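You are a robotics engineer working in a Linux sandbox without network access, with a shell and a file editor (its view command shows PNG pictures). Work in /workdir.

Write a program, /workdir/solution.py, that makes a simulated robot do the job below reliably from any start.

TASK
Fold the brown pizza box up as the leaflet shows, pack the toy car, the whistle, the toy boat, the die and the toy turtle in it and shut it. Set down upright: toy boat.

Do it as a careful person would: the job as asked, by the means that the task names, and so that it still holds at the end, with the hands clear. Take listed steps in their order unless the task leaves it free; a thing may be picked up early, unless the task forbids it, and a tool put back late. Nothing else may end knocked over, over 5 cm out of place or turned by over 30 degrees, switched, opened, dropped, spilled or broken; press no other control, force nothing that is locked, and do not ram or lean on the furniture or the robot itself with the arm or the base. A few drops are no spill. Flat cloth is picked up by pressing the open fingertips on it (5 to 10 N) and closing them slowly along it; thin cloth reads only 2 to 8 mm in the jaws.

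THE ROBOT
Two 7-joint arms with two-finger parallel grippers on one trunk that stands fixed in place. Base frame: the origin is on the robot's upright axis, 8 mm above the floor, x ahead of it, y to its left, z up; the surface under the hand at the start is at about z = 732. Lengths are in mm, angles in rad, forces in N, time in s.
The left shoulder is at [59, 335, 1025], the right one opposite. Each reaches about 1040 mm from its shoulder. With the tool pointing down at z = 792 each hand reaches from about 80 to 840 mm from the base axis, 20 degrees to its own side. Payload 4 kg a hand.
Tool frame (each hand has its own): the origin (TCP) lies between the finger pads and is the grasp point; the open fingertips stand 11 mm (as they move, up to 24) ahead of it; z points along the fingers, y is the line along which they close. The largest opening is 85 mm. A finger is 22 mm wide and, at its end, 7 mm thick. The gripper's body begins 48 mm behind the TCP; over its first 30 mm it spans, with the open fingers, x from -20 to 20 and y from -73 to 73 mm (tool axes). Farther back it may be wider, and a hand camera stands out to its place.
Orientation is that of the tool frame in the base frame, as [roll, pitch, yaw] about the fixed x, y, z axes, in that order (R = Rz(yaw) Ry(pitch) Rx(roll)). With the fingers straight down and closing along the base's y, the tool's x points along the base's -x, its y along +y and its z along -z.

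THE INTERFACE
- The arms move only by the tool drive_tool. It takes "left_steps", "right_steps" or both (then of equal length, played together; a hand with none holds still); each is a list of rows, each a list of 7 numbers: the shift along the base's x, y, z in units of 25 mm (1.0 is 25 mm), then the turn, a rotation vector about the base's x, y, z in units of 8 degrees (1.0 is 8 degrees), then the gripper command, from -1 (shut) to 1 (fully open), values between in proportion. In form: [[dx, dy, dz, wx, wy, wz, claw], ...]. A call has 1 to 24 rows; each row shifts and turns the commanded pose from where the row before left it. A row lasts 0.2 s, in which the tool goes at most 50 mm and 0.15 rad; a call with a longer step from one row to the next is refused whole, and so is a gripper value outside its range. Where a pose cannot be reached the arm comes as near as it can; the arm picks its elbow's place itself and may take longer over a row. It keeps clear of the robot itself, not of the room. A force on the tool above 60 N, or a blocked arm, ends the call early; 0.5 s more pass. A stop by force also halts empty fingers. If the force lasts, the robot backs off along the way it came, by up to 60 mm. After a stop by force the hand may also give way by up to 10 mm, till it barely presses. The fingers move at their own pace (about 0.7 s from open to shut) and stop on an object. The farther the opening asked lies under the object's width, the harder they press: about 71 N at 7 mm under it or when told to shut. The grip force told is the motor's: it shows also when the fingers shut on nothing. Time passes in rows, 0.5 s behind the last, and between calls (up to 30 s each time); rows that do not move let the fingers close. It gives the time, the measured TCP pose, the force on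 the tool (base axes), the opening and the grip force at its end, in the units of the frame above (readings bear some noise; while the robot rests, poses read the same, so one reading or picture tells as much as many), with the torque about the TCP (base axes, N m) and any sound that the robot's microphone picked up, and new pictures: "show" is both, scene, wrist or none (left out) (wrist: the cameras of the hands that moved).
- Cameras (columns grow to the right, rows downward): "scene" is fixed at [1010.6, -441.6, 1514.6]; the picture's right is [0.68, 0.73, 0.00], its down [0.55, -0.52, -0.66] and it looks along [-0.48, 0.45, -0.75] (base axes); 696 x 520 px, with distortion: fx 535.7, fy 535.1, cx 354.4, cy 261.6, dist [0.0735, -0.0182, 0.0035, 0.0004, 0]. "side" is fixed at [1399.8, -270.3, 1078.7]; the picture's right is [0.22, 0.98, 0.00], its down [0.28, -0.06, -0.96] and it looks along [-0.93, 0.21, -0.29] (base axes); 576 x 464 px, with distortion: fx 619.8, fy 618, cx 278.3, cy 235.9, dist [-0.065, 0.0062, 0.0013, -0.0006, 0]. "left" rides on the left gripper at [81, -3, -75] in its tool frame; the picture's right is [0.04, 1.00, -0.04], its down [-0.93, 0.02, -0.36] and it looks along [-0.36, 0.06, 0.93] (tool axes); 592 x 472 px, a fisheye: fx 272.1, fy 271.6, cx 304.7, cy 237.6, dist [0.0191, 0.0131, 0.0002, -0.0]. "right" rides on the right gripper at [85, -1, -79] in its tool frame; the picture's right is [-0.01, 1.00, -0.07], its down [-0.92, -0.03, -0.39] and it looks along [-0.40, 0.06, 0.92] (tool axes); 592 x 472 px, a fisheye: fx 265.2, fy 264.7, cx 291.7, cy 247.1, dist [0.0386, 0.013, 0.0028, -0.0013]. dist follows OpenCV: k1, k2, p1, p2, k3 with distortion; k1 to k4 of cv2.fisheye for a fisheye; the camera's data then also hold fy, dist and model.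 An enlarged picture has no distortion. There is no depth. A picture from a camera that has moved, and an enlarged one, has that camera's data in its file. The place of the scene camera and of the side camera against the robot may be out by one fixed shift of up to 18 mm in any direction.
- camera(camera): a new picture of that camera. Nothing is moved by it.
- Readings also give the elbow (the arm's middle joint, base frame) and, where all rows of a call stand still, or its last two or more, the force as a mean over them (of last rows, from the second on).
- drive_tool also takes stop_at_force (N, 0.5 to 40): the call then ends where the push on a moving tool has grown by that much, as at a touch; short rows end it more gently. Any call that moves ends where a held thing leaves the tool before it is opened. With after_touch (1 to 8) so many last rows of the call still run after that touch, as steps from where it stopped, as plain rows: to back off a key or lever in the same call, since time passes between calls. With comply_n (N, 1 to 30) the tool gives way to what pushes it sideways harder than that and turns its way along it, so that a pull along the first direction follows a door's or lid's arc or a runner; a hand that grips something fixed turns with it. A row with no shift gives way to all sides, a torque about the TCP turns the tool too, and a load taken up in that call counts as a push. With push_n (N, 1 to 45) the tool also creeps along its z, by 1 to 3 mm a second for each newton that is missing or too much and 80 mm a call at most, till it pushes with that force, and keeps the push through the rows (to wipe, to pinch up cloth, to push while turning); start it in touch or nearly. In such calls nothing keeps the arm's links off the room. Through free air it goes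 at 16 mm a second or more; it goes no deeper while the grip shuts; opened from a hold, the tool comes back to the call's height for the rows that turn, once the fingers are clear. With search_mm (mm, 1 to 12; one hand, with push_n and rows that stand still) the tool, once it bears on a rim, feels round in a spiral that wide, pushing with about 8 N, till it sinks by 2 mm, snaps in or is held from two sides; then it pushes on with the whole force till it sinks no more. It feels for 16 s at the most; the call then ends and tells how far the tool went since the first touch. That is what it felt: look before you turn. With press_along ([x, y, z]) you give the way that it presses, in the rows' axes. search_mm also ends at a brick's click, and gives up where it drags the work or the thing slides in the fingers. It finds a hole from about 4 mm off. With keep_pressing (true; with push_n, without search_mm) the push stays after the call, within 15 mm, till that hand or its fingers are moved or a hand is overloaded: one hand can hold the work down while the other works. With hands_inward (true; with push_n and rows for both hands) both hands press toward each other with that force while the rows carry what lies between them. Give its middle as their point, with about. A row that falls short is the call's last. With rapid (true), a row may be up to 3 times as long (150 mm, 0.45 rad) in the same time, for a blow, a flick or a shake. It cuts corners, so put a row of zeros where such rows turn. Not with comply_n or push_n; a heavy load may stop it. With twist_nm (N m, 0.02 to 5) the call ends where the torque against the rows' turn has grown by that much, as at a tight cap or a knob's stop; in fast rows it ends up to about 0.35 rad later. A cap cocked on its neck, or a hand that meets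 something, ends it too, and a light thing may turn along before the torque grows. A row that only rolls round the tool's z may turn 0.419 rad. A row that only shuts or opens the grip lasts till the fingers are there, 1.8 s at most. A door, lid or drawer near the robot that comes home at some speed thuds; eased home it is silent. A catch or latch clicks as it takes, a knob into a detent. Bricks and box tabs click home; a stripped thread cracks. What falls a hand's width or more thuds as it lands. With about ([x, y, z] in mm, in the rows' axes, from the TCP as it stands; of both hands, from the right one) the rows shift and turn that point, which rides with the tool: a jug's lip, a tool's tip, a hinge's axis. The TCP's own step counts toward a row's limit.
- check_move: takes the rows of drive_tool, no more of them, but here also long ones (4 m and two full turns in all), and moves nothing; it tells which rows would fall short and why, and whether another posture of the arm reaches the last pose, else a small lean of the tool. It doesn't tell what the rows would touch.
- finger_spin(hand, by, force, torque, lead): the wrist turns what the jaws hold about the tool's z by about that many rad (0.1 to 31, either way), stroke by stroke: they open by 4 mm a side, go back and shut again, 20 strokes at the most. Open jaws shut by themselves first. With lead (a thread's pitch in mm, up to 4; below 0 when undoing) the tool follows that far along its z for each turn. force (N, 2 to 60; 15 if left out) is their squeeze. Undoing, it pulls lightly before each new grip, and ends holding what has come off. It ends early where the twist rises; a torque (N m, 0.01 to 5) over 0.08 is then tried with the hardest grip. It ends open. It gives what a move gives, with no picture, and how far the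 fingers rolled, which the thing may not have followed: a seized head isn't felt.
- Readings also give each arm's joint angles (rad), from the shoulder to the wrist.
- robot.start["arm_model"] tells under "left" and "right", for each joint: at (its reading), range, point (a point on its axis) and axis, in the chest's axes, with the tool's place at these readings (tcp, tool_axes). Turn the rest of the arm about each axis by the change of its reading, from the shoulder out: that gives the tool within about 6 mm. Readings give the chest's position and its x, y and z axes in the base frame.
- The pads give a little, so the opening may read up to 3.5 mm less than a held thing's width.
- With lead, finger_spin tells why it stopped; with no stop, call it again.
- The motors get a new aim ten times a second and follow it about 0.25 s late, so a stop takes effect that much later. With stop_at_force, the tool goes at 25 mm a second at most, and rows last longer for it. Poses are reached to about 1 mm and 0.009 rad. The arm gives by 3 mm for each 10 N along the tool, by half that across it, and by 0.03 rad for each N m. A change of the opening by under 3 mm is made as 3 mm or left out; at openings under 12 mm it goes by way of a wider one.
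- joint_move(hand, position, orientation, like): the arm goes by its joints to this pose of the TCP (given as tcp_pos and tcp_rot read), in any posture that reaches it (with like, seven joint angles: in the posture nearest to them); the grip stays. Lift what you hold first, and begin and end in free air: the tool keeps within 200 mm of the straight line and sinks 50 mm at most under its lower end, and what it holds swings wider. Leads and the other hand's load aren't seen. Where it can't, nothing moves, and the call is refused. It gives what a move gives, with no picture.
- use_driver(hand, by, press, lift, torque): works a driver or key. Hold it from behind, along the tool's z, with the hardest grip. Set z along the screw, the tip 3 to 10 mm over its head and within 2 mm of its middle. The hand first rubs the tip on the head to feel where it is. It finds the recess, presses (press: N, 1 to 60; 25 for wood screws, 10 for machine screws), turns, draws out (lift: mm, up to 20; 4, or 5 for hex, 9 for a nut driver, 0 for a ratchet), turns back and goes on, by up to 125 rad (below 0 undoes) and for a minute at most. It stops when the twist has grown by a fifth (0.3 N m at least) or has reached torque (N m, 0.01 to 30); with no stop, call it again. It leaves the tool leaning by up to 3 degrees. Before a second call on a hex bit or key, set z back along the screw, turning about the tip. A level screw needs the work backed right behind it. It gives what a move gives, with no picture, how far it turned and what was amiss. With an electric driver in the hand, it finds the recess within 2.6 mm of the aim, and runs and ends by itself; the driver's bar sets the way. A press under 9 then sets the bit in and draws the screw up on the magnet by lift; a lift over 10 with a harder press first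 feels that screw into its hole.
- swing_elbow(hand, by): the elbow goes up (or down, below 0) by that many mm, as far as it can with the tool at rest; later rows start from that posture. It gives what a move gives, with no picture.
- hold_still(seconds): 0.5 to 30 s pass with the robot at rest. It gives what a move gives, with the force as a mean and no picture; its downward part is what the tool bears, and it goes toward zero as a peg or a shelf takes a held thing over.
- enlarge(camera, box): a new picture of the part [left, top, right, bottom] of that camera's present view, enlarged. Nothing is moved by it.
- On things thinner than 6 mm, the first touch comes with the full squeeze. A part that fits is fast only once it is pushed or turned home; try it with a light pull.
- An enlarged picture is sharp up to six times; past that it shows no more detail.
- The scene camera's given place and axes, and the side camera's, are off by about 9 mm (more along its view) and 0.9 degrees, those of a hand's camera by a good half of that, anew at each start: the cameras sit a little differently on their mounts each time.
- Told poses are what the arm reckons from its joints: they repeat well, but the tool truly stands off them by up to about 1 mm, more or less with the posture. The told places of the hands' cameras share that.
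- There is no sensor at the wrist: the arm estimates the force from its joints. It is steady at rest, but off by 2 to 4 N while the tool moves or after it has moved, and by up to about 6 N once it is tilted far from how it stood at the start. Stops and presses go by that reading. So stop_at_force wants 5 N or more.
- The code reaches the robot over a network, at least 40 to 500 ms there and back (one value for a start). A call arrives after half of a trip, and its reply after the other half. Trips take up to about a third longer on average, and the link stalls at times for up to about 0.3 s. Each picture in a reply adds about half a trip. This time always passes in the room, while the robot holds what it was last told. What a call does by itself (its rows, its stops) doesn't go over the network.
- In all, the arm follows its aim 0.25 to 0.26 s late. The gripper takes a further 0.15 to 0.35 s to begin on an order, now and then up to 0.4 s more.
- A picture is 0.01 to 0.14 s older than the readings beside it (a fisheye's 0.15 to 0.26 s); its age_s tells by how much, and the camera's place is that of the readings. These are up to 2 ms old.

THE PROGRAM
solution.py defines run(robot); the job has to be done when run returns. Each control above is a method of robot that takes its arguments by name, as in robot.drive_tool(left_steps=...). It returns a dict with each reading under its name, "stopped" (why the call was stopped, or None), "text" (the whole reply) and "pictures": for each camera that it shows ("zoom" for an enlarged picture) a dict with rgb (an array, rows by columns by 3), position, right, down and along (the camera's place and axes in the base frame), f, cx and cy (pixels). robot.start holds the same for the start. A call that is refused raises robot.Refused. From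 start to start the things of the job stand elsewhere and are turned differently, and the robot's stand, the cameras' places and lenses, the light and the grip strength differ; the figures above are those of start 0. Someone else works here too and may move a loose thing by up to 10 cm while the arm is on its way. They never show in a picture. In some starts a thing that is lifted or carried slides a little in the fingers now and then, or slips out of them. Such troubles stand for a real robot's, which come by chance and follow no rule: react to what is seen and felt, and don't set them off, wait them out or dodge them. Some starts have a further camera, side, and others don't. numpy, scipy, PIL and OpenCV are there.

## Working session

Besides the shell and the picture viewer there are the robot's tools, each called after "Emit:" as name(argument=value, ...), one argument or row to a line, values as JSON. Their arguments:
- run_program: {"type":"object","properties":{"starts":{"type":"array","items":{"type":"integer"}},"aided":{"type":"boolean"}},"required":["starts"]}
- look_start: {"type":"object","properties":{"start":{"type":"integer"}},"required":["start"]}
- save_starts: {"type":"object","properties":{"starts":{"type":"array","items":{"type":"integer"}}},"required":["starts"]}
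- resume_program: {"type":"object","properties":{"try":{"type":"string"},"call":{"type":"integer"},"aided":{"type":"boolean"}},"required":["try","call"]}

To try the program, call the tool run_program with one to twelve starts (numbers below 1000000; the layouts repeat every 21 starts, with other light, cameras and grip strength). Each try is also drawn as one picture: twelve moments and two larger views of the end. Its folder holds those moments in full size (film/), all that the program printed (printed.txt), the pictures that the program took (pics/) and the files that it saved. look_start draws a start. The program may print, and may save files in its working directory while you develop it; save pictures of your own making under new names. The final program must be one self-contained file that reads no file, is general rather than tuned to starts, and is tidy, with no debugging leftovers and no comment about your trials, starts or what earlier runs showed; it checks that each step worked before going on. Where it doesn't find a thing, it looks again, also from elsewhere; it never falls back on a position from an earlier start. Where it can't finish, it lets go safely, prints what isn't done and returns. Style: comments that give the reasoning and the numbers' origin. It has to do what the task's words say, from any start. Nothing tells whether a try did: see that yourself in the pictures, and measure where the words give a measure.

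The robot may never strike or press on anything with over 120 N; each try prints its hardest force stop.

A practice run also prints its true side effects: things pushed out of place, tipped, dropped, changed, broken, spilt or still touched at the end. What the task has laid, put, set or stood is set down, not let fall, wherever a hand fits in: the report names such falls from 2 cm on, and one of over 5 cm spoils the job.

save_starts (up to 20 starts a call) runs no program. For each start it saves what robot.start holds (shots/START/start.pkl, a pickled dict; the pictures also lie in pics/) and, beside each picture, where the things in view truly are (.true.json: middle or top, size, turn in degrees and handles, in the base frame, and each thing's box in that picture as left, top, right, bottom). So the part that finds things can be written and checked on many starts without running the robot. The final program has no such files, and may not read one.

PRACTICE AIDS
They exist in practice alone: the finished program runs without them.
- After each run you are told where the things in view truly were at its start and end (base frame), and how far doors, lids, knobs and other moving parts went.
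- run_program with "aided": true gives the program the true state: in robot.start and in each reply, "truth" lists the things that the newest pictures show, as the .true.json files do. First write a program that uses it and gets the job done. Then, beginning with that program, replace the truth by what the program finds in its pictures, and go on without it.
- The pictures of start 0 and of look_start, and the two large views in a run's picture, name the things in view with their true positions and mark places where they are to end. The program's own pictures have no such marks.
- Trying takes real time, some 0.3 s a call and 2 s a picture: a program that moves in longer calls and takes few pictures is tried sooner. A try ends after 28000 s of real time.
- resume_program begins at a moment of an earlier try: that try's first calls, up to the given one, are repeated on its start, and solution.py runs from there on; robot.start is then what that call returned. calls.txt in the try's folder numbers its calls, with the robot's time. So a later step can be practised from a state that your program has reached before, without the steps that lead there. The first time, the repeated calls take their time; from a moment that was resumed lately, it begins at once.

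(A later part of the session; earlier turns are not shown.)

```bash
cd /workdir && ls && ls dev dev/src && wc -l dev/src/*.py dev/debug.py && cat dev/src/a_head.py dev/src/b_box.py
```

```text
dev
mk.sh
pics
runs
shots
show.sh
solution.py
start0
tools_montage.py
v
dev:
debug.py
ed.py
fake.py
kin.py
layouts.py
layouts_const.py
lib0.py
lib1.py
lib2.py
lib3.py
main.py
main_029.py
ortho.py
plot_layouts.py
src
steps1.py
steps2.py
steps3.py
steps4.py

dev/src:
a_head.py
b_box.py
c_arms.py
e_job.py
   66 dev/src/a_head.py
  104 dev/src/b_box.py
  337 dev/src/c_arms.py
  697 dev/src/e_job.py
  138 dev/debug.py
 1342 total
"""Fold the pizza box as its leaflet shows, pack five toys in it and shut it.

The order is the leaflet's: sides, ears, front wall, inner wall, back wall, wings and
flap, then the toys, then the lid. One hand always holds the light box while the other
folds. Card springs back by nearly half, so each crease is bent well past square.

The box is followed by fitting a jointed model of it to the edges in the pictures. That
gives its place before each step and the angles of its creases after it.

Lengths are in mm and angles in degrees, but for the joints' (rad).
"""
import itertools
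import re

import cv2
import numpy as np
from scipy.spatial.transform import Rotation

X, Y, Z = np.eye(3)
HANDS = ('left', 'right')
OTHER = {'left': 'right', 'right': 'left'}


class Failed(Exception):
    """A step did not work, or cannot be done safely."""


def vec(*numbers):
    return np.array(numbers, float)


def unit(v):
    return v / np.linalg.norm(v)


def cos_sin(degrees):
    return np.cos(np.radians(degrees)), np.sin(np.radians(degrees))


def turn(axis, degrees):
    """The matrix that turns about an axis."""
    return Rotation.from_rotvec(unit(axis) * np.radians(degrees)).as_matrix()


def towards(start, end, degrees):
    """The direction that lies so many degrees from one unit vector to a second, square one."""
    c, s = cos_sin(degrees)
    return c * start + s * end


def wrapped(degrees):
    return (degrees + 180) % 360 - 180


class Blocks:
    """Cuboids to keep clear of, each given as (middle, axes in columns, half sizes)."""

    def __init__(self, blocks):
        self.middles, self.axes, self.halves = (np.array(part, float) for part in zip(*blocks))

    def distance(self, points):
        local = (points - self.middles[:, None]) @ self.axes
        outside = np.maximum(0, abs(local) - self.halves[:, None])
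        return np.linalg.norm(outside, axis=2).min(axis=0)


# ---------------------------------------------------------------------------------------
# The box. Its frame lies on the table under the middle of its base: x across, y to the
# lid, z up. The figures are measured on the die-cut blank.

CARD = 3.0          # thickness; the creases turn about the card's middle
HALF = 81.5         # from the middle to each of the base's four creases
SIDE_EDGE = 122.7   # from the middle to a flat side's outer edge
WALL = 41.2         # a wall, from its crease to its top
EAR = 78.0          # from the middle to the ears' creases
RIM = 6.8           # the strip between front wall and inner wall
FRONT = -78.0       # the middle of the finished double front wall
LID = 153.3         # from the lid's crease to the flap's
WING = 77.0         # from the middle to a wing's crease


def mirrored(outline):
    return [(-x, y) for x, y in reversed(outline)]


def whole(right_half):
    return right_half + mirrored(right_half)


def cut_blank():
    """Each panel: its parent, a point on its crease, the way out from there, its outline."""
    panels = {
        'base': (None, None, None, whole([(HALF, -HALF), (HALF, HALF)])),
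        'front': ('base', -HALF * Y, -Y, whole([(83, -122.6), (83, -HALF)])),
        'rim': ('front', -122.6 * Y, -Y, whole([(79, -129.4), (79, -122.6)])),
        'inner': ('rim', -129.4 * Y, -Y, whole([(76, -167), (79, -129.4)])),
        'back': ('base', HALF * Y, Y, whole([(83, HALF), (83, 122.8)])),
        'lid': ('back', 122.8 * Y, Y, whole([(WING, 122.8), (WING, 276.1)])),
        'flap': ('lid', 276.1 * Y, Y, whole([(72, 276.1), (61, 308)])),
    }
    pairs = {
        'side': ('base', HALF * X, X, [(HALF, -EAR), (SIDE_EDGE, -EAR), (SIDE_EDGE, EAR), (HALF, EAR)]),
        'front ear': ('side', -EAR * Y, -Y, [(84.5, -EAR), (84.5, -130), (121, -130), (121, -EAR)]),
        'back ear': ('side', EAR * Y, Y, [(121, EAR), (121, 125), (84.5, 125), (84.5, EAR)]),
        'wing': ('lid', WING * X, X, [(WING, 128), (110, 165), (110, 256), (WING, 268)]),
    }
    for (name, (parent, crease, out, outline)), side in itertools.product(pairs.items(), (1, -1)):
        flip = vec(side, 1, 1)
        panels[name, side] = ((parent, side) if parent in pairs else parent, crease * flip,
                              out * flip, outline if side > 0 else mirrored(outline))
    return panels


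PANELS = cut_blank()


class Box:
    """Where the box stands and how far each crease is folded (0 is flat)."""

    def __init__(self, origin, yaw, folds=None):
        self.origin, self.yaw = np.array(origin, float), yaw
        self.axes = turn(Z, yaw)
        self.x, self.y = self.axes[:, 0], self.axes[:, 1]
        self.folds = dict(folds or dict.fromkeys(PANELS, 0.0))

    def __call__(self, x, y, z):
        return self.origin + self.axes @ (x, y, z)

    def local(self, point):
        return (point - self.origin) @ self.axes

    def frames(self):
        """For each panel, the turn and shift that take it from the flat blank into the room."""
        frames = {'base': (self.axes, self.origin)}
        for name, (parent, crease, out, _) in PANELS.items():
            if parent:
                axes, shift = frames[parent]
                fold, pivot = turn(np.cross(out, Z), self.folds[name]), crease + CARD / 2 * Z
                frames[name] = axes @ fold, shift + axes @ (pivot - fold @ pivot)
        return frames

    def blocks(self):
        blocks = []
        for name, (axes, shift) in self.frames().items():
            low, high = np.min(PANELS[name][3], axis=0), np.max(PANELS[name][3], axis=0)
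            blocks.append((shift + axes @ vec(*(low + high), CARD) / 2, axes,
                           vec(*(high - low), CARD) / 2))
        return blocks


# Length, width and height of each toy, good to some percent, in the task's order.
TOYS = {'toy car': (48, 28, 22), 'whistle': (51, 25, 18), 'toy boat': (49, 25, 28),
        'die': (24, 24, 24), 'toy turtle': (44, 30, 20)}


class Toy:
    def __init__(self, name, foot, yaw):
        self.name, self.foot, self.yaw = name, foot, yaw
        self.size = vec(*TOYS[name])

    def block(self):
        return self.foot + Z * self.size[2] / 2, turn(Z, self.yaw), self.size / 2


def leaflet_block(foot, yaw):
    """The leaflet, 420 by 328, leans back on a stand at 54 degrees from the middle of its foot."""
    axes = turn(Z, yaw) @ turn(X, 54)
    return foot + 164 * axes[:, 1], axes, vec(210, 164, 0)
```

```bash
cd /workdir && cat dev/src/c_arms.py
```

```text
# ---------------------------------------------------------------------------------------
# The arms. A pose is (point between the fingertips, tool axes, opening).

DOWN = np.diag([-1.0, 1, -1])   # the tool's axes with the fingers straight down

# Balls that cover gripper, camera and wrist (tool x, y, z, radius), and balls that cover
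# the arm (weights of shoulder, elbow and wrist, radius).
HAND_BALLS = vec((0, 40, -55, 32), (0, -40, -55, 32), (0, 0, -95, 46), (0, 0, -145, 48),
                 (0, 0, -195, 48), (0, 0, -250, 55), (-50, 0, -135, 36), (85, 0, -85, 28),
                 (55, 25, -150, 28), (55, -25, -150, 28))
ARM_BALLS = vec((0, 0, 1, 62), (0, .2, .8, 52), (0, .4, .6, 48), (0, .6, .4, 50),
                (0, .8, .2, 55), (.25, .75, 0, 60), (.5, .5, 0, 55), (0, 1, 0, 72))
RADII = np.r_[HAND_BALLS[:, 3], ARM_BALLS[:, 3]]
WRIST = 309   # from the TCP back to the middle of the wrist

# A route's margin is its least gap in mm, or its least way to a joint's limit in 0.01 rad.
# The arm model is good to about 6 mm; more than 20 is not worth searching for.
LEAST_MARGIN, GOOD_MARGIN = 4, 20


def tip_ahead(opening):
    """How far the fingertips stand ahead of the TCP: they swing on links 57 mm long."""
    return np.sqrt(57.15 ** 2 - (opening / 2 - 5.3) ** 2) - 32.8


def upright(camera):
    """Tool axes with the fingers down and the camera on the given side."""
    return np.stack([camera, np.cross(camera, Z), -Z], axis=1)


def leaned(axes, way, degrees):
    """These tool axes with the hand's body leaned over that way."""
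    return turn(np.cross(Z, way), degrees) @ axes


def coming_from(back, camera):
    """Tool axes with the hand's body that way from the tips, and the camera near that side."""
    x = unit(camera - back * (camera @ back))
    return np.stack([x, np.cross(x, back), -back], axis=1)


def tilt_and_yaw(axes):
    normal = np.cross(axes[:, 2], Z)
    sine = np.linalg.norm(normal)
    tilt = normal / max(sine, 1e-9) * np.arctan2(sine, -axes[2, 2])
    level = Rotation.from_rotvec(-tilt).as_matrix() @ axes @ DOWN
    return tilt, np.degrees(np.arctan2(level[1, 0], level[0, 0]))


def shifted(pose, shift):
    return pose[0] + shift, pose[1], pose[2]


def opened(pose, opening):
    return pose[0], pose[1], opening


def rows_along(start, way, step=40, turn_step=0.14, long_way=False):
    """Cut a way into rows of (TCP, axes, opening). Tilt and yaw are blended apart, so a hand
    that turns round never leans more than at either end."""
    rows = []
    for (tip0, axes0, gap0), (tip1, axes1, gap1) in zip([start] + way, way):
        (tilt0, yaw0), (tilt1, yaw1) = tilt_and_yaw(axes0), tilt_and_yaw(axes1)
        spin = wrapped(yaw1 - yaw0)
        if long_way and abs(spin) > 1:
            spin -= 360 * np.sign(spin)
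        angle = (1.05 * np.hypot(np.linalg.norm(tilt1 - tilt0), np.radians(spin))
                 + 0.3 * np.linalg.norm(np.cross(tilt0, tilt1)))
        count = int(max(1, np.ceil(np.linalg.norm(tip1 - tip0) / step - 1e-6),
                        np.ceil(angle / turn_step)))
        for part in np.arange(1, count + 1) / count:
            axes = (Rotation.from_rotvec(tilt0 + (tilt1 - tilt0) * part).as_matrix()
                    @ turn(Z, yaw0 + spin * part) @ DOWN)
            gap = gap0 + (gap1 - gap0) * part
            rows.append((tip0 + (tip1 - tip0) * part - axes[:, 2] * tip_ahead(gap), axes, gap))
    return rows


def finger_points(opening):
    """Points along the gripper's edges, in the tool frame. The pads are 38 long, 22 wide and
    7.5 thick; behind them the links spread to the gripper's body."""
    back = np.arange(0, 105, 8)
    wide = np.interp(back, (38, 48), (11, 19))
    outer = opening / 2 + np.interp(back, (32, 48, 72, 100), (7.5, 22, 48 - opening / 4, 63 - opening / 2.6))
    return np.vstack([np.stack([x * wide, y * across, tip_ahead(opening) - back], axis=1)
                      for x in (1, -1) for y in (1, -1)
                      for across in (outer, np.full(len(back), opening / 2))])


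class Chain:
    """One arm's joints, to try a route out before the arm goes along it."""

    def __init__(self, model, chest, chest_axes):
        to_base = np.array(chest_axes)
        self.rest, self.limits = np.array(model['at']), np.array(model['range'])
        self.points = model['point'] @ to_base + chest
        self.spins = np.array([unit(axis) for axis in model['axis'] @ to_base])
        self.crosses = [np.cross(np.eye(3), spin) for spin in self.spins]
        self.tcp, self.tool = model['tcp'] @ to_base + chest, (model['tool_axes'] @ to_base).T
        self.shoulder = self.points[1]

    def forward(self, joints):
        """TCP, tool axes, and each joint's point and axis."""
        axes, shift = np.eye(3), np.zeros(3)
        points, spins = np.empty((7, 3)), np.empty((7, 3))
        for i, (angle, cross) in enumerate(zip(joints - self.rest, self.crosses)):
            points[i], spins[i] = axes @ self.points[i] + shift, axes @ self.spins[i]
            axes = axes + axes @ (np.sin(angle) * cross + (1 - np.cos(angle)) * cross @ cross)
            shift = points[i] - axes @ self.points[i]
        return axes @ self.tcp + shift, axes @ self.tool, points, spins

    def step(self, joints, tcp, tool):
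        """The joints after a row, and their margin. The robot moves them as little as it can."""
        for _ in range(3):
            at, axes, points, spins = self.forward(joints)
            jacobian = np.vstack([np.cross(spins, at - points).T / 1000, spins.T])
            miss = np.r_[(tcp - at) / 1000, Rotation.from_matrix(tool @ axes.T).as_rotvec()]
            joints = joints + jacobian.T @ np.linalg.solve(
                jacobian @ jacobian.T + 1e-4 * np.eye(6), miss)
            if np.linalg.norm(miss) < 0.01:
                break
        if np.linalg.norm(miss[:3]) > 0.02:
            return joints, -100
        return joints, 100 * min(min(joints - self.limits[:, 0]), min(self.limits[:, 1] - joints))

    def swing(self, joints, third):
        """Postures, 0.35 rad apart, that swing the elbow round with the tool at rest till the
        third joint reads so much. None if a limit is in the way."""
        tcp, tool = self.forward(joints)[:2]
        postures = [joints]
        for _ in range(80):
            if abs(joints[2] - third) < 0.03:
                return postures[1:] + ([] if joints is postures[-1] else [joints])
            push = np.clip(2 * (third - joints[2]), -0.3, 0.3)
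            joints, margin = self.step(joints + push * np.eye(7)[2], tcp, tool)
            if margin < 3:
                break
            if abs(joints - postures[-1]).max() > 0.35:
                postures.append(joints)
        return None

    def balls(self, joints):
        tcp, tool, points, _ = self.forward(joints)
        return np.vstack([tcp + HAND_BALLS[:, :3] @ tool.T, ARM_BALLS[:, :3] @ points[[1, 3, 5]]])


class Arms:
    """Moves the hands. Rows count from the commanded pose, which lies deeper than the measured
    one while a hand presses, so that pose is kept here."""

    def __init__(self, robot):
        self.robot, self.reading, self.clicks = robot, robot.start, 0
        self.chains = {hand: Chain(robot.start['arm_model'][hand], robot.start['chest position'],
                                   robot.start['chest axes']) for hand in HANDS}
        self.told = {hand: (*self.measured(hand), min(85, self.opening(hand))) for hand in HANDS}
        self.leaflet = None
        self.left_needs = None   # a y that the right elbow is to stay right of, for the left arm's sake

    def take(self, reply):
        self.reading = reply
        self.clicks += sum(line.count('click') for line in reply['text'].split('\n')
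                           if line.startswith('heard'))

    def measured(self, hand):
        return (vec(*self.reading[hand + '_tcp_pos']),
                Rotation.from_euler('xyz', self.reading[hand + '_tcp_rot']).as_matrix())

    def opening(self, hand):
        return self.reading[hand + '_opening']

    def joints(self, hand):
        return vec(*self.reading[hand + '_joint angles'])

    def force(self, hand):
        return vec(*self.reading[hand + '_contact_force'])

    def tip(self, hand):
        tcp, axes = self.measured(hand)
        return tcp + axes[:, 2] * tip_ahead(self.opening(hand))

    def pose(self, hand):
        tcp, axes, opening = self.told[hand]
        return tcp + axes[:, 2] * tip_ahead(opening), axes, opening

    def balls(self, hand):
        return self.chains[hand].balls(self.joints(hand))

    def wait(self, seconds):
        self.take(self.robot.hold_still(seconds=seconds))

    def steps(self, hand, rows, carrying=False):
        """Rows as drive_tool wants them, none longer than it allows. A hand that carries is told
        to shut, whatever opening its poses have."""
        steps = []
        for tcp, axes, opening in rows:
            was_at, was_turned, _ = self.told[hand]
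            shift, spin = tcp - was_at, Rotation.from_matrix(axes @ was_turned.T).as_rotvec()
            shift = shift / max(1, np.linalg.norm(shift) / 49.5)
            spin = spin / max(1, np.linalg.norm(spin) / 0.148)
            steps.append(np.r_[shift / 25, np.degrees(spin) / 8,
                               -1 if carrying else np.clip(opening / 42.5 - 1, -1, 1)].tolist())
            self.told[hand] = (was_at + shift, Rotation.from_rotvec(spin).as_matrix() @ was_turned,
                               opening)
        return steps

    def play(self, hand, rows, carrying=False, **feel):
        """Go through the rows. Returns whether a touch that was asked for ended them."""
        other, press = OTHER[hand], None
        while rows:
            steps = {hand + '_steps': self.steps(hand, rows[:24], carrying)}
            if press:
                steps[other + '_steps'] = self.steps(other, [press] * len(rows[:24]))
            self.take(self.robot.drive_tool(**steps, **feel))
            why, text = self.reading['stopped'], self.reading['text']
            if 'out of reach' in text or 'leant' in text:
                why = 'it cannot get there'
            if not why:
                rows, press = rows[24:], None
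                continue
            # Any stop takes both hands' commanded poses back to where they are.
            press = self.told[other]
            self.told = {h: (*self.measured(h), self.told[h][2]) for h in HANDS}
            if feel:
                return True
            if carrying or 'left the tool' not in why:
                raise Failed(f'the {hand} hand was stopped: {why}')
            # Card that was only pushed has left the fingers: go on, with the other's press.
            rows = rows[max(1, int(re.search(r'row (\d+)', text).group(1)) - 1):]
        return False

    def follow(self, hand, way, step=40, **how):
        return self.play(hand, rows_along(self.pose(hand), list(way), step), **how)

    def shift(self, hand, shift, step=40, **how):
        return self.follow(hand, [shifted(self.pose(hand), shift)], step, **how)

    def grip(self, hand, opening):
        """Move the fingers with their tips staying level, and give the opening they get to."""
        self.follow(hand, [opened(self.pose(hand), opening)] * 2)
        return self.opening(hand)

    def hand_margin(self, hand, rows, things):
        """The part of the margin that needs no joints. Arm straight and arm folded, the wrist
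        is 735 and 243 from the shoulder. Things on the table are known better than the arm's
        shape, so a gap to them counts 2.5 times."""
        margin = GOOD_MARGIN
        for tcp, axes, opening in rows:
            reach = np.linalg.norm(tcp - WRIST * axes[:, 2] - self.chains[hand].shoulder)
            balls, radii = tcp + HAND_BALLS[:, :3] @ axes.T, HAND_BALLS[:, 3]
            margin = min(margin, 735 - reach, reach - 243, *(self.leaflet.distance(balls) - radii))
            if things:
                fingers = tcp + finger_points(opening) @ axes.T
                margin = min(margin, 2.5 * things.distance(fingers).min(),
                             2.5 * (things.distance(balls) - radii)[2:].min())
            if margin < LEAST_MARGIN:
                break
        return margin

    def fits(self, hand, poses, things):
        rows = [(tip - axes[:, 2] * tip_ahead(opening), axes, opening) for tip, axes, opening in poses]
        return self.hand_margin(hand, rows, None) > 15 and self.hand_margin(hand, rows, things) > 7

    def arm_margin(self, hand, joints, rows, floor):
        """The margin of the joints, to the other arm and to the leaflet. The elbow is kept above
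        the shoulder, where there is no furniture. Gives up under the floor."""
        chain, others, margin = self.chains[hand], self.balls(OTHER[hand]), GOOD_MARGIN
        for tcp, axes, _ in rows:
            joints, to_limit = chain.step(joints, tcp, axes)
            balls = chain.balls(joints)
            apart = np.linalg.norm(balls[:, None] - others, axis=2) - RADII - RADII[:, None]
            margin = min(margin, to_limit, apart.min(), *(self.leaflet.distance(balls) - RADII),
                         (balls[-1, 2] - chain.shoulder[2] - 25) / 4)
            if margin < floor:
                break
        # For what comes next, the elbow had better not end up hanging over towards the other
        # arm, nor the forearm twisted far round.
        inwards = unit(np.cross(Z, balls[len(HAND_BALLS)] - chain.shoulder)) * (1 if hand == 'right' else -1)
        hanging, twisted = ((balls[-1] - chain.shoulder) @ inwards - 50) / 40, 6 * (abs(joints[4]) - 1.6)
        if hand == 'right' and self.left_needs is not None:
            hanging = max(hanging, (balls[-1, 1] - self.left_needs) / 3)
        return min(margin, GOOD_MARGIN - max(0, hanging) - max(0, twisted))

    def travels(self, hand, goal, things):
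        """For either way of turning, the best of a straight way to the goal and some over the
        top, as (rows, margin, cost)."""
        start = self.pose(hand)
        for long_way in (False, True):
            found = []
            for rise in (0, 50, 110, 180):
                top = min(start[0][2], goal[0][2]) + rise
                way = [shifted(end, Z * max(0, top - end[0][2])) for end in (start, goal) if rise]
                rows = rows_along(start, way + [goal], long_way=long_way)
                found.append((rows, self.hand_margin(hand, rows, things), 2 * long_way + rise / 100))
                if found[-1][1] >= GOOD_MARGIN:
                    break
            yield max(found, key=lambda travel: travel[1] - travel[2])

    def prepare(self, hand, routes, things, touching=True, carrying=False):
        """Choose among routes, each a list of legs, each a list of poses; go to the first pose of
        the best and return its legs. Earlier routes are preferred. The way there keeps clear of
        the things, and so does a route that is not meant to touch them."""
        chain, joints = self.chains[hand], self.joints(hand)
        swings = [[]] + list(filter(None, (chain.swing(joints, j) for j in (0, .4, -.4, .8, -.8))))
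        best, best_score, rank = None, -np.inf, -1
        for legs in routes:
            first, *rest = itertools.chain(*legs)
            work = rows_along(first, [first] + rest, 60 if touching else 15, 0.25)
            work_margin = self.hand_margin(hand, work, None if touching else things)
            if work_margin < LEAST_MARGIN:
                continue
            rank += 1
            dislike = 3 * np.sqrt(rank)
            if GOOD_MARGIN - dislike <= best_score:
                break
            if work_margin - dislike <= best_score:
                continue
            for (rows, travel_margin, cost), (k, swing) in itertools.product(
                    self.travels(hand, first, things), enumerate(swings)):
                cost += dislike + k / 3
                floor, margin = max(LEAST_MARGIN, best_score + cost), min(work_margin, travel_margin)
                if margin > floor:
                    margin = min(margin, self.arm_margin(hand, ([joints] + swing)[-1], rows + work, floor))
                if margin > floor:
                    best, best_score = (legs, rows, swing), margin - cost
        if not best:
            raise Failed(f'the {hand} hand has no clear way')
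        legs, rows, swing = best
        tcp, axes, _ = self.told[hand]
        for posture in swing:
            self.take(self.robot.joint_move(
                hand=hand, position=tcp.tolist(), like=posture.tolist(),
                orientation=Rotation.from_matrix(axes).as_euler('xyz').tolist()))
        self.play(hand, rows, carrying)
        self.score = best_score, rank, len(rows), len(swing)  #DEV
        return legs
```

```bash
cd /workdir && sed -n 1,360p dev/src/e_job.py
```

```text
# ---------------------------------------------------------------------------------------
# The job. A step writes its route as a function of what is free to choose (mostly how the
# hand leans), and the arm model picks from the choices.

FINGER = 11   # half a finger's width: its narrow faces lie so far from the tool's axis


class Job:
    def __init__(self, robot):
        self.arms = Arms(robot)
        self.eyes = Eyes(robot, self.arms)
        self.holds = {}   # for a hand that holds the box: how, and its way back to where it lets go

    @property
    def box(self):
        return self.eyes.box

    def own_side(self, hand):
        """The sign of the box's x on this hand's side, and the way out there."""
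        side = 1 if (self.box.x[1] > 0) == (hand == 'left') else -1
        return side, side * self.box.x

    def near(self):
        """The way along the box that leads towards the robot."""
        return -self.box.y * np.sign(self.box.y[0])

    def things(self, but=None):
        """What a hand keeps clear of. The table counts as 6 mm lower and the box's base not at
        all, since the fingers have to come near them."""
        table = self.box(0, 0, -56), np.eye(3), vec(2000, 2000, 50)
        toys = [toy.block() for name, toy in self.eyes.toys.items() if name != but]
        return Blocks([table] + self.box.blocks()[1:] + toys)

    def start(self, hand, route, *choices, crowded=False):
        """Go to the start of the best route among all combinations of the choices. Crowded means
        that the left arm will come over the box's middle while this one stays."""
        routes = itertools.starmap(route, itertools.product(*choices))
        self.arms.left_needs = self.box.origin[1] - 180 if crowded else None
        return self.arms.prepare(hand, routes, self.things())

    def hover(self, hand, tip, cameras):
        """Wait at a place with the fingers shut and down, or leaned as far as the reach wants."""
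        home = unit((self.arms.chains[hand].shoulder - tip) * (1, 1, 0))
        self.start(hand, lambda lean, camera: [[(tip, leaned(upright(camera), home, lean), 0)]],
                   (0, 12, 24, 36, 48), cameras)

    def stand_aside(self, hand):
        side, out = self.own_side(hand)
        self.hover(hand, self.box(side * 165, 0, 130) + 40 * self.near(), [out])

    def park(self, hand):
        """Leave the table to the other hand. The left one waits above the leaflet's top."""
        if hand == 'left':
            self.hover(hand, vec(400, self.box.origin[1] + 360, self.box.origin[2] + 320), [Y, X])
        else:
            self.hover(hand, vec(450, self.box.origin[1] - 330, self.box.origin[2] + 250), [-Y, X])

    def draw_back(self, hand, opening=None):
        """Open the fingers if asked, then draw them straight back."""
        if opening:
            self.arms.grip(hand, opening)
        self.arms.shift(hand, -70 * self.arms.pose(hand)[1][:, 2], step=20)

    def let_go(self, hand):
        """End a hold. A press is undone the way it was made, or the pads drag the box along."""
        if hand in self.holds:
            how, way_back = self.holds.pop(hand)
            self.arms.follow(hand, way_back, step=12)
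            self.draw_back(hand, None if 'press' in how else 22)

    def pinch(self, hand, thinnest, thickest, what):
        """Shut the fingers and see that something of the right thickness is between them."""
        if not thinnest < self.arms.grip(hand, 0) < thickest:
            raise Failed(f'the {hand} hand did not get hold of {what}')

    # --- Finding the work ---------------------------------------------------------------

    def survey(self):
        """Find blank, leaflet and toys, and learn how the cameras sit on their mounts: a hand
        turned half round sees the blank off by as much the other way."""
        arms, eyes = self.arms, self.eyes
        eyes.first_look()
        arms.leaflet = Blocks([eyes.leaflet])
        for hand in HANDS:
            arms.shift(hand, Z * max(0, self.box.origin[2] + 300 - arms.tip(hand)[2]))
        self.park('left')
        side, out = self.own_side('right')
        for way in (-1, 1):
            self.hover('right', self.box(-way * side * 55, 20, 190) + way * 40 * self.near(), [way * out])
            eyes.keep_view('right')
        eyes.calibrate()
        self.hover('right', self.box(0, 0, 22), [out])
        if not arms.follow('right', [(self.box(0, 0, -14), upright(out), 0)], 4, stop_at_force=6):
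            raise Failed('the table is not where the pictures show it')
        table = arms.tip('right')[2] - CARD
        self.draw_back('right')
        self.stand_aside('right')
        self.hover('left', self.box(-side * 50, 0, 190) + 50 * self.near(), [-out])
        eyes.keep_view('left')
        eyes.calibrate(table)

    # --- Sides and ears -----------------------------------------------------------------

    def press_base(self, hand, how):
        """Pin the base to the table with the shut fingers, leaning out of the other hand's way.

        The arm is a spring of about 1.7 N/mm, so the depth asked for sets the force: 28 N near
        the middle against the push on a side's edge, 16 N farther out for the ears. Pressed down,
        the arm also pushes away from the robot, by a quarter of that.
        """
        if self.holds.get(hand, [None])[0] == how:
            return
        for either in HANDS:
            self.let_go(either)
        self.stand_aside(OTHER[hand])
        box, (side, out) = self.box, self.own_side(hand)
        x, depth = {'firm press': (15, 16), 'light press': (45, 8)}[how]

        def route(lean):
            axes = leaned(leaned(upright(out), out, 25), self.near(), lean)
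            return [[(box(side * x, 0, z), axes, 0) for z in (70, 12)],
                    [(box(side * x, 0, 6 - depth) - X * depth / 4, axes, 0)]]

        down, press = self.start(hand, route, (0, 10, 20))
        self.arms.follow(hand, down[1:])
        self.arms.follow(hand, [shifted(down[1], -5 * Z)] + press, step=6)
        self.holds[hand] = how, [shifted(down[1], -5 * Z), down[1]]
        if self.arms.force(hand)[2] < depth / 2:
            raise Failed(f'the {hand} hand does not bear on the base')

    def hold_side(self, hand, y, then):
        """Take hold of a standing side, with the camera away from the front wall. The function
        then makes the box's further way from the pose of that hold; this way is returned."""
        for either in HANDS:
            self.let_go(either)
        self.stand_aside(OTHER[hand])
        box, (side, _) = self.box, self.own_side(hand)

        def route(lean):
            grip = box(side * HALF, y, 14), leaned(upright(box.y), box.y, lean), 36
            return [[shifted(grip, 56 * Z + 2 * side * box.x)], [grip], then(grip)]

        _, down, way = self.start(hand, route, (10, 18, 0, -8) if box.y[0] < 0 else (0, -8, -16))
        self.arms.follow(hand, down, step=15)
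        self.pinch(hand, 1, 6, 'the side')
        self.holds[hand] = 'side', []
        return way

    def carried(self, pose, origin, yaw, pitch=0, pivot=0):
        """The pose of a hand that holds the box, once it has taken the box to that place and
        raised the lid's end by the pitch, about the line y = pivot."""
        goal = Box(origin, yaw)
        tip, axes = goal(*self.box.local(pose[0])), goal.axes @ self.box.axes.T @ pose[1]
        tilt, middle = turn(goal.x, pitch), goal(0, pivot, 0)
        return middle + tilt @ (tip - middle), tilt @ axes, 0

    def places_beside(self, hand, box):
        """Where along a flat side the upright hand reaches, with no toy under its fingers."""
        side, _ = self.own_side(hand)
        toys = Blocks([self.eyes.leaflet] + [toy.block() for toy in self.eyes.toys.values()])
        places = []
        for y in (0, 20, -20, 40, -40):
            fingers = np.array([box(side * (SIDE_EDGE + x), y + along, 5)
                                for x in (5, 16, 27, 34) for along in (-28, -14, 0, 14, 28)])
            wrist = box(side * (SIDE_EDGE + 5), y, 333)
            if toys.distance(fingers).min() > 5 and np.linalg.norm(
                    wrist - self.arms.chains[hand].shoulder) < 715:
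                places.append(y)
        return places

    def make_room(self):
        """Slide the blank by its right side, if a toy lies too close to the left one or the far
        ears are a long reach. It goes no farther right than where that side lay, and so stays on
        the table."""
        box = self.box
        toys = np.array([toy.foot for toy in self.eyes.toys.values()])
        room = np.minimum(32, Blocks(box.blocks()).distance(toys) - 1)

        def slid(move, part=1):
            return Box(box.origin + move * (part, part, 0), box.yaw + move[2] * part, box.folds)

        def cost(move):
            reaches = [np.linalg.norm(slid(move)(self.own_side(hand)[0] * 110, y, 345) - self.arms.chains[hand].shoulder)
                       - easy for hand, easy in (('left', 760), ('right', 700)) for y in (110, -110)]
            return 3 * np.maximum(0, reaches).sum() + np.linalg.norm(move * (1, 2, 2)) + 30 * move.any()

        moves = itertools.product(range(-100, 26, 25), (0, -12, -24, -36), range(-32, 33, 8))
        for move in sorted(map(np.array, moves), key=cost):
            way = [slid(move, part) for part in (0.2, 0.4, 0.6, 0.8, 1)]
            if all(self.places_beside('left', there) for there in way[-2:]) and all(
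                    (Blocks(there.blocks()).distance(toys) > room).all() for there in way):
                break
        else:
            raise Failed('there is no room beside the left side')
        log('   plan room', move, 'score 20 cpu 0')  #DEV
        if move.any():
            slide = self.hold_side('right', 0, lambda grip: [self.carried(grip, at.origin, at.yaw) for at in way])
            self.arms.follow('right', slide, step=12, carrying=True)
            self.eyes.box = way[-1]
            self.let_go('right')

    def fold_side(self, hand, top):
        """Raise a flat side from the table and bend it over to the top angle.

        No finger fits under card that lies flat. So the narrow faces of both open fingers are
        pressed on its cut edge, 13 mm deep (about 20 N), and one of them rises with the edge by
        friction. 7 mm up, the other one slips under it, and from there on nothing can slide off.
        """
        if hand == 'left':
            self.eyes.find_toys()
            self.make_room()
        self.press_base(OTHER[hand], 'firm press')
        self.eyes.look()
        box, (side, out), gap = self.box, self.own_side(hand), 40

        def route(y):
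            def on_edge(x_first, z_first, x_second, z_second):
                apart = (x_first - x_second) * out + (z_first - z_second) * Z
                across = unit(apart + np.sqrt((gap + 4) ** 2 - apart @ apart) * upright(out)[:, 1])
                camera = unit(np.cross(Z, across))
                middle = box(side * (SIDE_EDGE + (x_first + x_second) / 2), y, (z_first + z_second) / 2)
                return middle + FINGER * camera, np.stack([camera, across, np.cross(camera, across)], 1), gap

            def on_face(fold, opening=gap):
                c, s = cos_sin(fold)
                axes = leaned(upright(out), out, np.clip((fold - 60) / 3, 0, 20))
                touch = box(side * (HALF + 28 * c + 1.5 * s), y, 1.5 + 28 * s - 1.5 * c)
                return touch + FINGER * axes[:, 0], axes, opening

            back = [on_face(fold, gap + 6) for fold in (top, 120, 90)]
            return [[on_edge(7, 55, 11, 55), on_edge(7, 8, 11, 8)],
                    [on_edge(7, -2, 11, -2), on_edge(-13, -2, -7, -2)],
                    [on_edge(-13, 7, -7, 0), on_edge(-13, 7, -13, 0), on_edge(-7, 7, -13, 0)],
                    [on_edge(-9, 13, -15, 13), on_edge(-19, 18, -19, 18)],
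                    [on_face(fold) for fold in np.linspace(75, top, 8)],
                    back + [shifted(back[-1], 25 * out + z * Z) for z in (12, 45)]]

        down, press, pry, under, over, away = self.start(hand, route, self.places_beside(hand, box))
        for way, step in ((down[1:], 40), (press, 4), (pry, 2), (under, 3), (over, 6)):
            self.arms.follow(hand, way, step)
        self.arms.wait(10)   # a crease that is held bent springs back some 12 degrees less
        self.arms.follow(hand, away, step=15)
        self.eyes.look({('side', side): 86})

    def fold_ear(self, hand, end, top):
        """Sweep an ear round its crease with the shut fingers, 36 mm out from it."""
        box, (side, out) = self.box, self.own_side(hand)
        name = ('back ear' if end > 0 else 'front ear'), side
        up, inward = towards(out, Z, 82), towards(Z, -out, 82)

        def route(camera, lean):
            axes = leaned(leaned(upright(towards(out, self.near(), camera)), out, 10), unit(self.near() + out), lean)

            def on_ear(fold):
                along, face = towards(end * box.y, inward, fold), towards(-inward, end * box.y, fold)
                finger = abs(face @ axes[:, :2]) @ (FINGER, 7.5) + max(0, 25 * face @ axes[:, 2])
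                return box(side * HALF, end * EAR, 1.5) + 14 * up + 36 * along + (1.5 + finger) * face, axes, 0

            first = on_ear(min(-30, box.folds[name] - 14))
            return [[shifted(first, 55 * up)],
                    [first] + [on_ear(fold) for fold in np.linspace(0, top, 12)],
                    [on_ear(fold) for fold in (130, 105, 80, 55)] + [shifted(on_ear(55), 55 * up)]]

        _, sweep, away = self.start(hand, route, (0, -55), (0, 8, 16, 24))
        self.arms.follow(hand, sweep, step=20)
        self.arms.wait(3 if end > 0 else 1)
        self.arms.follow(hand, away, step=30)
        box.folds[name] = 86

    def square_side(self, hand):
        """Folding its ears pulls a side open by some degrees; a push to square takes that back."""
        box, (side, out) = self.box, self.own_side(hand)

        def route(lean):
            axes = leaned(upright(out), self.near(), lean)
            return [[(box(side * x, -50, z), axes, 0)
                     for x, z in ((115, 70), (115, 25), (92, 25), (115, 25), (115, 70))]]

        way, = self.start(hand, route, (0, 10, 20))
        self.arms.follow(hand, way[1:], step=20)

    def fold_ears(self, hand):
        self.press_base(OTHER[hand], 'light press')
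        self.fold_ear(hand, 1, 160)
        self.fold_ear(hand, -1, 155)
        if hand == 'right':
            self.square_side(hand)
        self.eyes.look()

    def fold_sides_and_ears(self):
        self.fold_side('right', 161)
        self.fold_side('left', 157)
        for hand in HANDS:
            self.fold_ears(hand)

    # --- The front wall -----------------------------------------------------------------

    def fold_front(self):
        """Raise the front wall, roll the inner wall over the ears and press its tabs home.

        The left hand holds its side and tips the blank up on the lid's end, so that the right
        fingers, leaned to make a ramp, get under the front panel. They push it upright and its
        upper half over; then they open astride the wall and pinch the two layers together. The
        pinch is low, as the tabs jam on the base if the inner wall is pushed near its top.
        """
        arms, hand = self.arms, 'right'
        tipped = self.hold_side('left', 30, lambda grip: [
            self.carried(grip, self.box.origin, self.box.yaw, -pitch, 308) for pitch in np.arange(0, 8, 1.5)])
        self.eyes.look({('side', self.own_side('left')[0]): 90})
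        box, (side, out) = self.box, self.own_side(hand)

        def on_inner(fold, reach=26):
            """y and z of a point on the inner wall's face. Three quarters of its fold are at
            the rim's first crease, till that is square."""
            (rim_c, rim_s), (c, s) = cos_sin(min(90, 0.75 * fold)), cos_sin(fold)
            return vec(-HALF + RIM * rim_s + reach * s - 1.5 * c, 1.5 + WALL + RIM * rim_c + reach * c + 1.5 * s)

        def finger_at(y, z, opening=0, lean=0):
            """The pose with the inner finger's tip there."""
            c, s = cos_sin(lean)
            return (box(side * 44, y - c * opening / 2, z + s * opening / 2),
                    leaned(leaned(upright(out), out, 7), box.y, lean), opening)

        def route(skew):
            way = towards(out, self.near(), skew)
            lean = 6 * (skew > 20 and self.near() @ box.y > 0)

            def ramp(x, y, z):
                return box(side * x, y, z) - self.near() * 20 * cos_sin(skew)[1], leaned(upright(way), way, 45), 0

            lifting = [ramp(66, -HALF - 9 - 75 * c, max(12, 72 * s - 25.5))
                       for c, s in map(cos_sin, range(38, 87, 8))]
            rolling = [on_inner(fold, np.interp(fold, (105, 150), (26, 31))) for fold in range(105, 151, 5)]
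            return [[ramp(115, -155, 70), ramp(105, -155, 12)],
                    [ramp(66, -155, 12)],
                    lifting + [ramp(66, -98, 74), finger_at(*on_inner(0) - (11, 2), 0, lean)],
                    [finger_at(*on_inner(fold) - (7.5, 2), 0, lean) for fold in (20, 40, 60)]
                    + [finger_at(*on_inner(80), 0, 6)]
                    + [finger_at(*on_inner(100), opening, 12) for opening in range(0, 45, 4)]
                    + [finger_at(*on_inner(100), 44, tilt) for tilt in (6, 0, -6)],
                    [finger_at(y, z, y + 83.5, -6 * (i < 2)) for i, (y, z) in enumerate(rolling)]
                    + [finger_at(opening - 83, 8, opening) for opening in (28, 24, 20, 16, 12)]]

        down, under, up, over, together = self.start(hand, route, (0, 15, -15, 30, -25, 45))
        arms.follow(hand, down[1:])
        arms.follow('left', tipped[1:], carrying=True)
        arms.follow(hand, under, step=10)
        arms.follow('left', tipped[-2::-1], carrying=True)
        arms.clicks = 0
        for way, step in ((up, 10), (over, 5), (together, 4)):
            arms.follow(hand, way, step)
        arms.follow(hand, [finger_at(FRONT, 8)])
        self.pinch(hand, 7, 12, 'both layers of the front wall')
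        self.draw_back(hand, 30)
        box.folds.update(front=90, rim=84, inner=96)
        arms.follow(hand, [finger_at(FRONT, 78), finger_at(FRONT, 52)])
        arms.follow(hand, [finger_at(FRONT, 35)], step=4)
        self.arms.shift(hand, 60 * Z, step=12)
        self.let_go('left')
        self.eyes.look()
```

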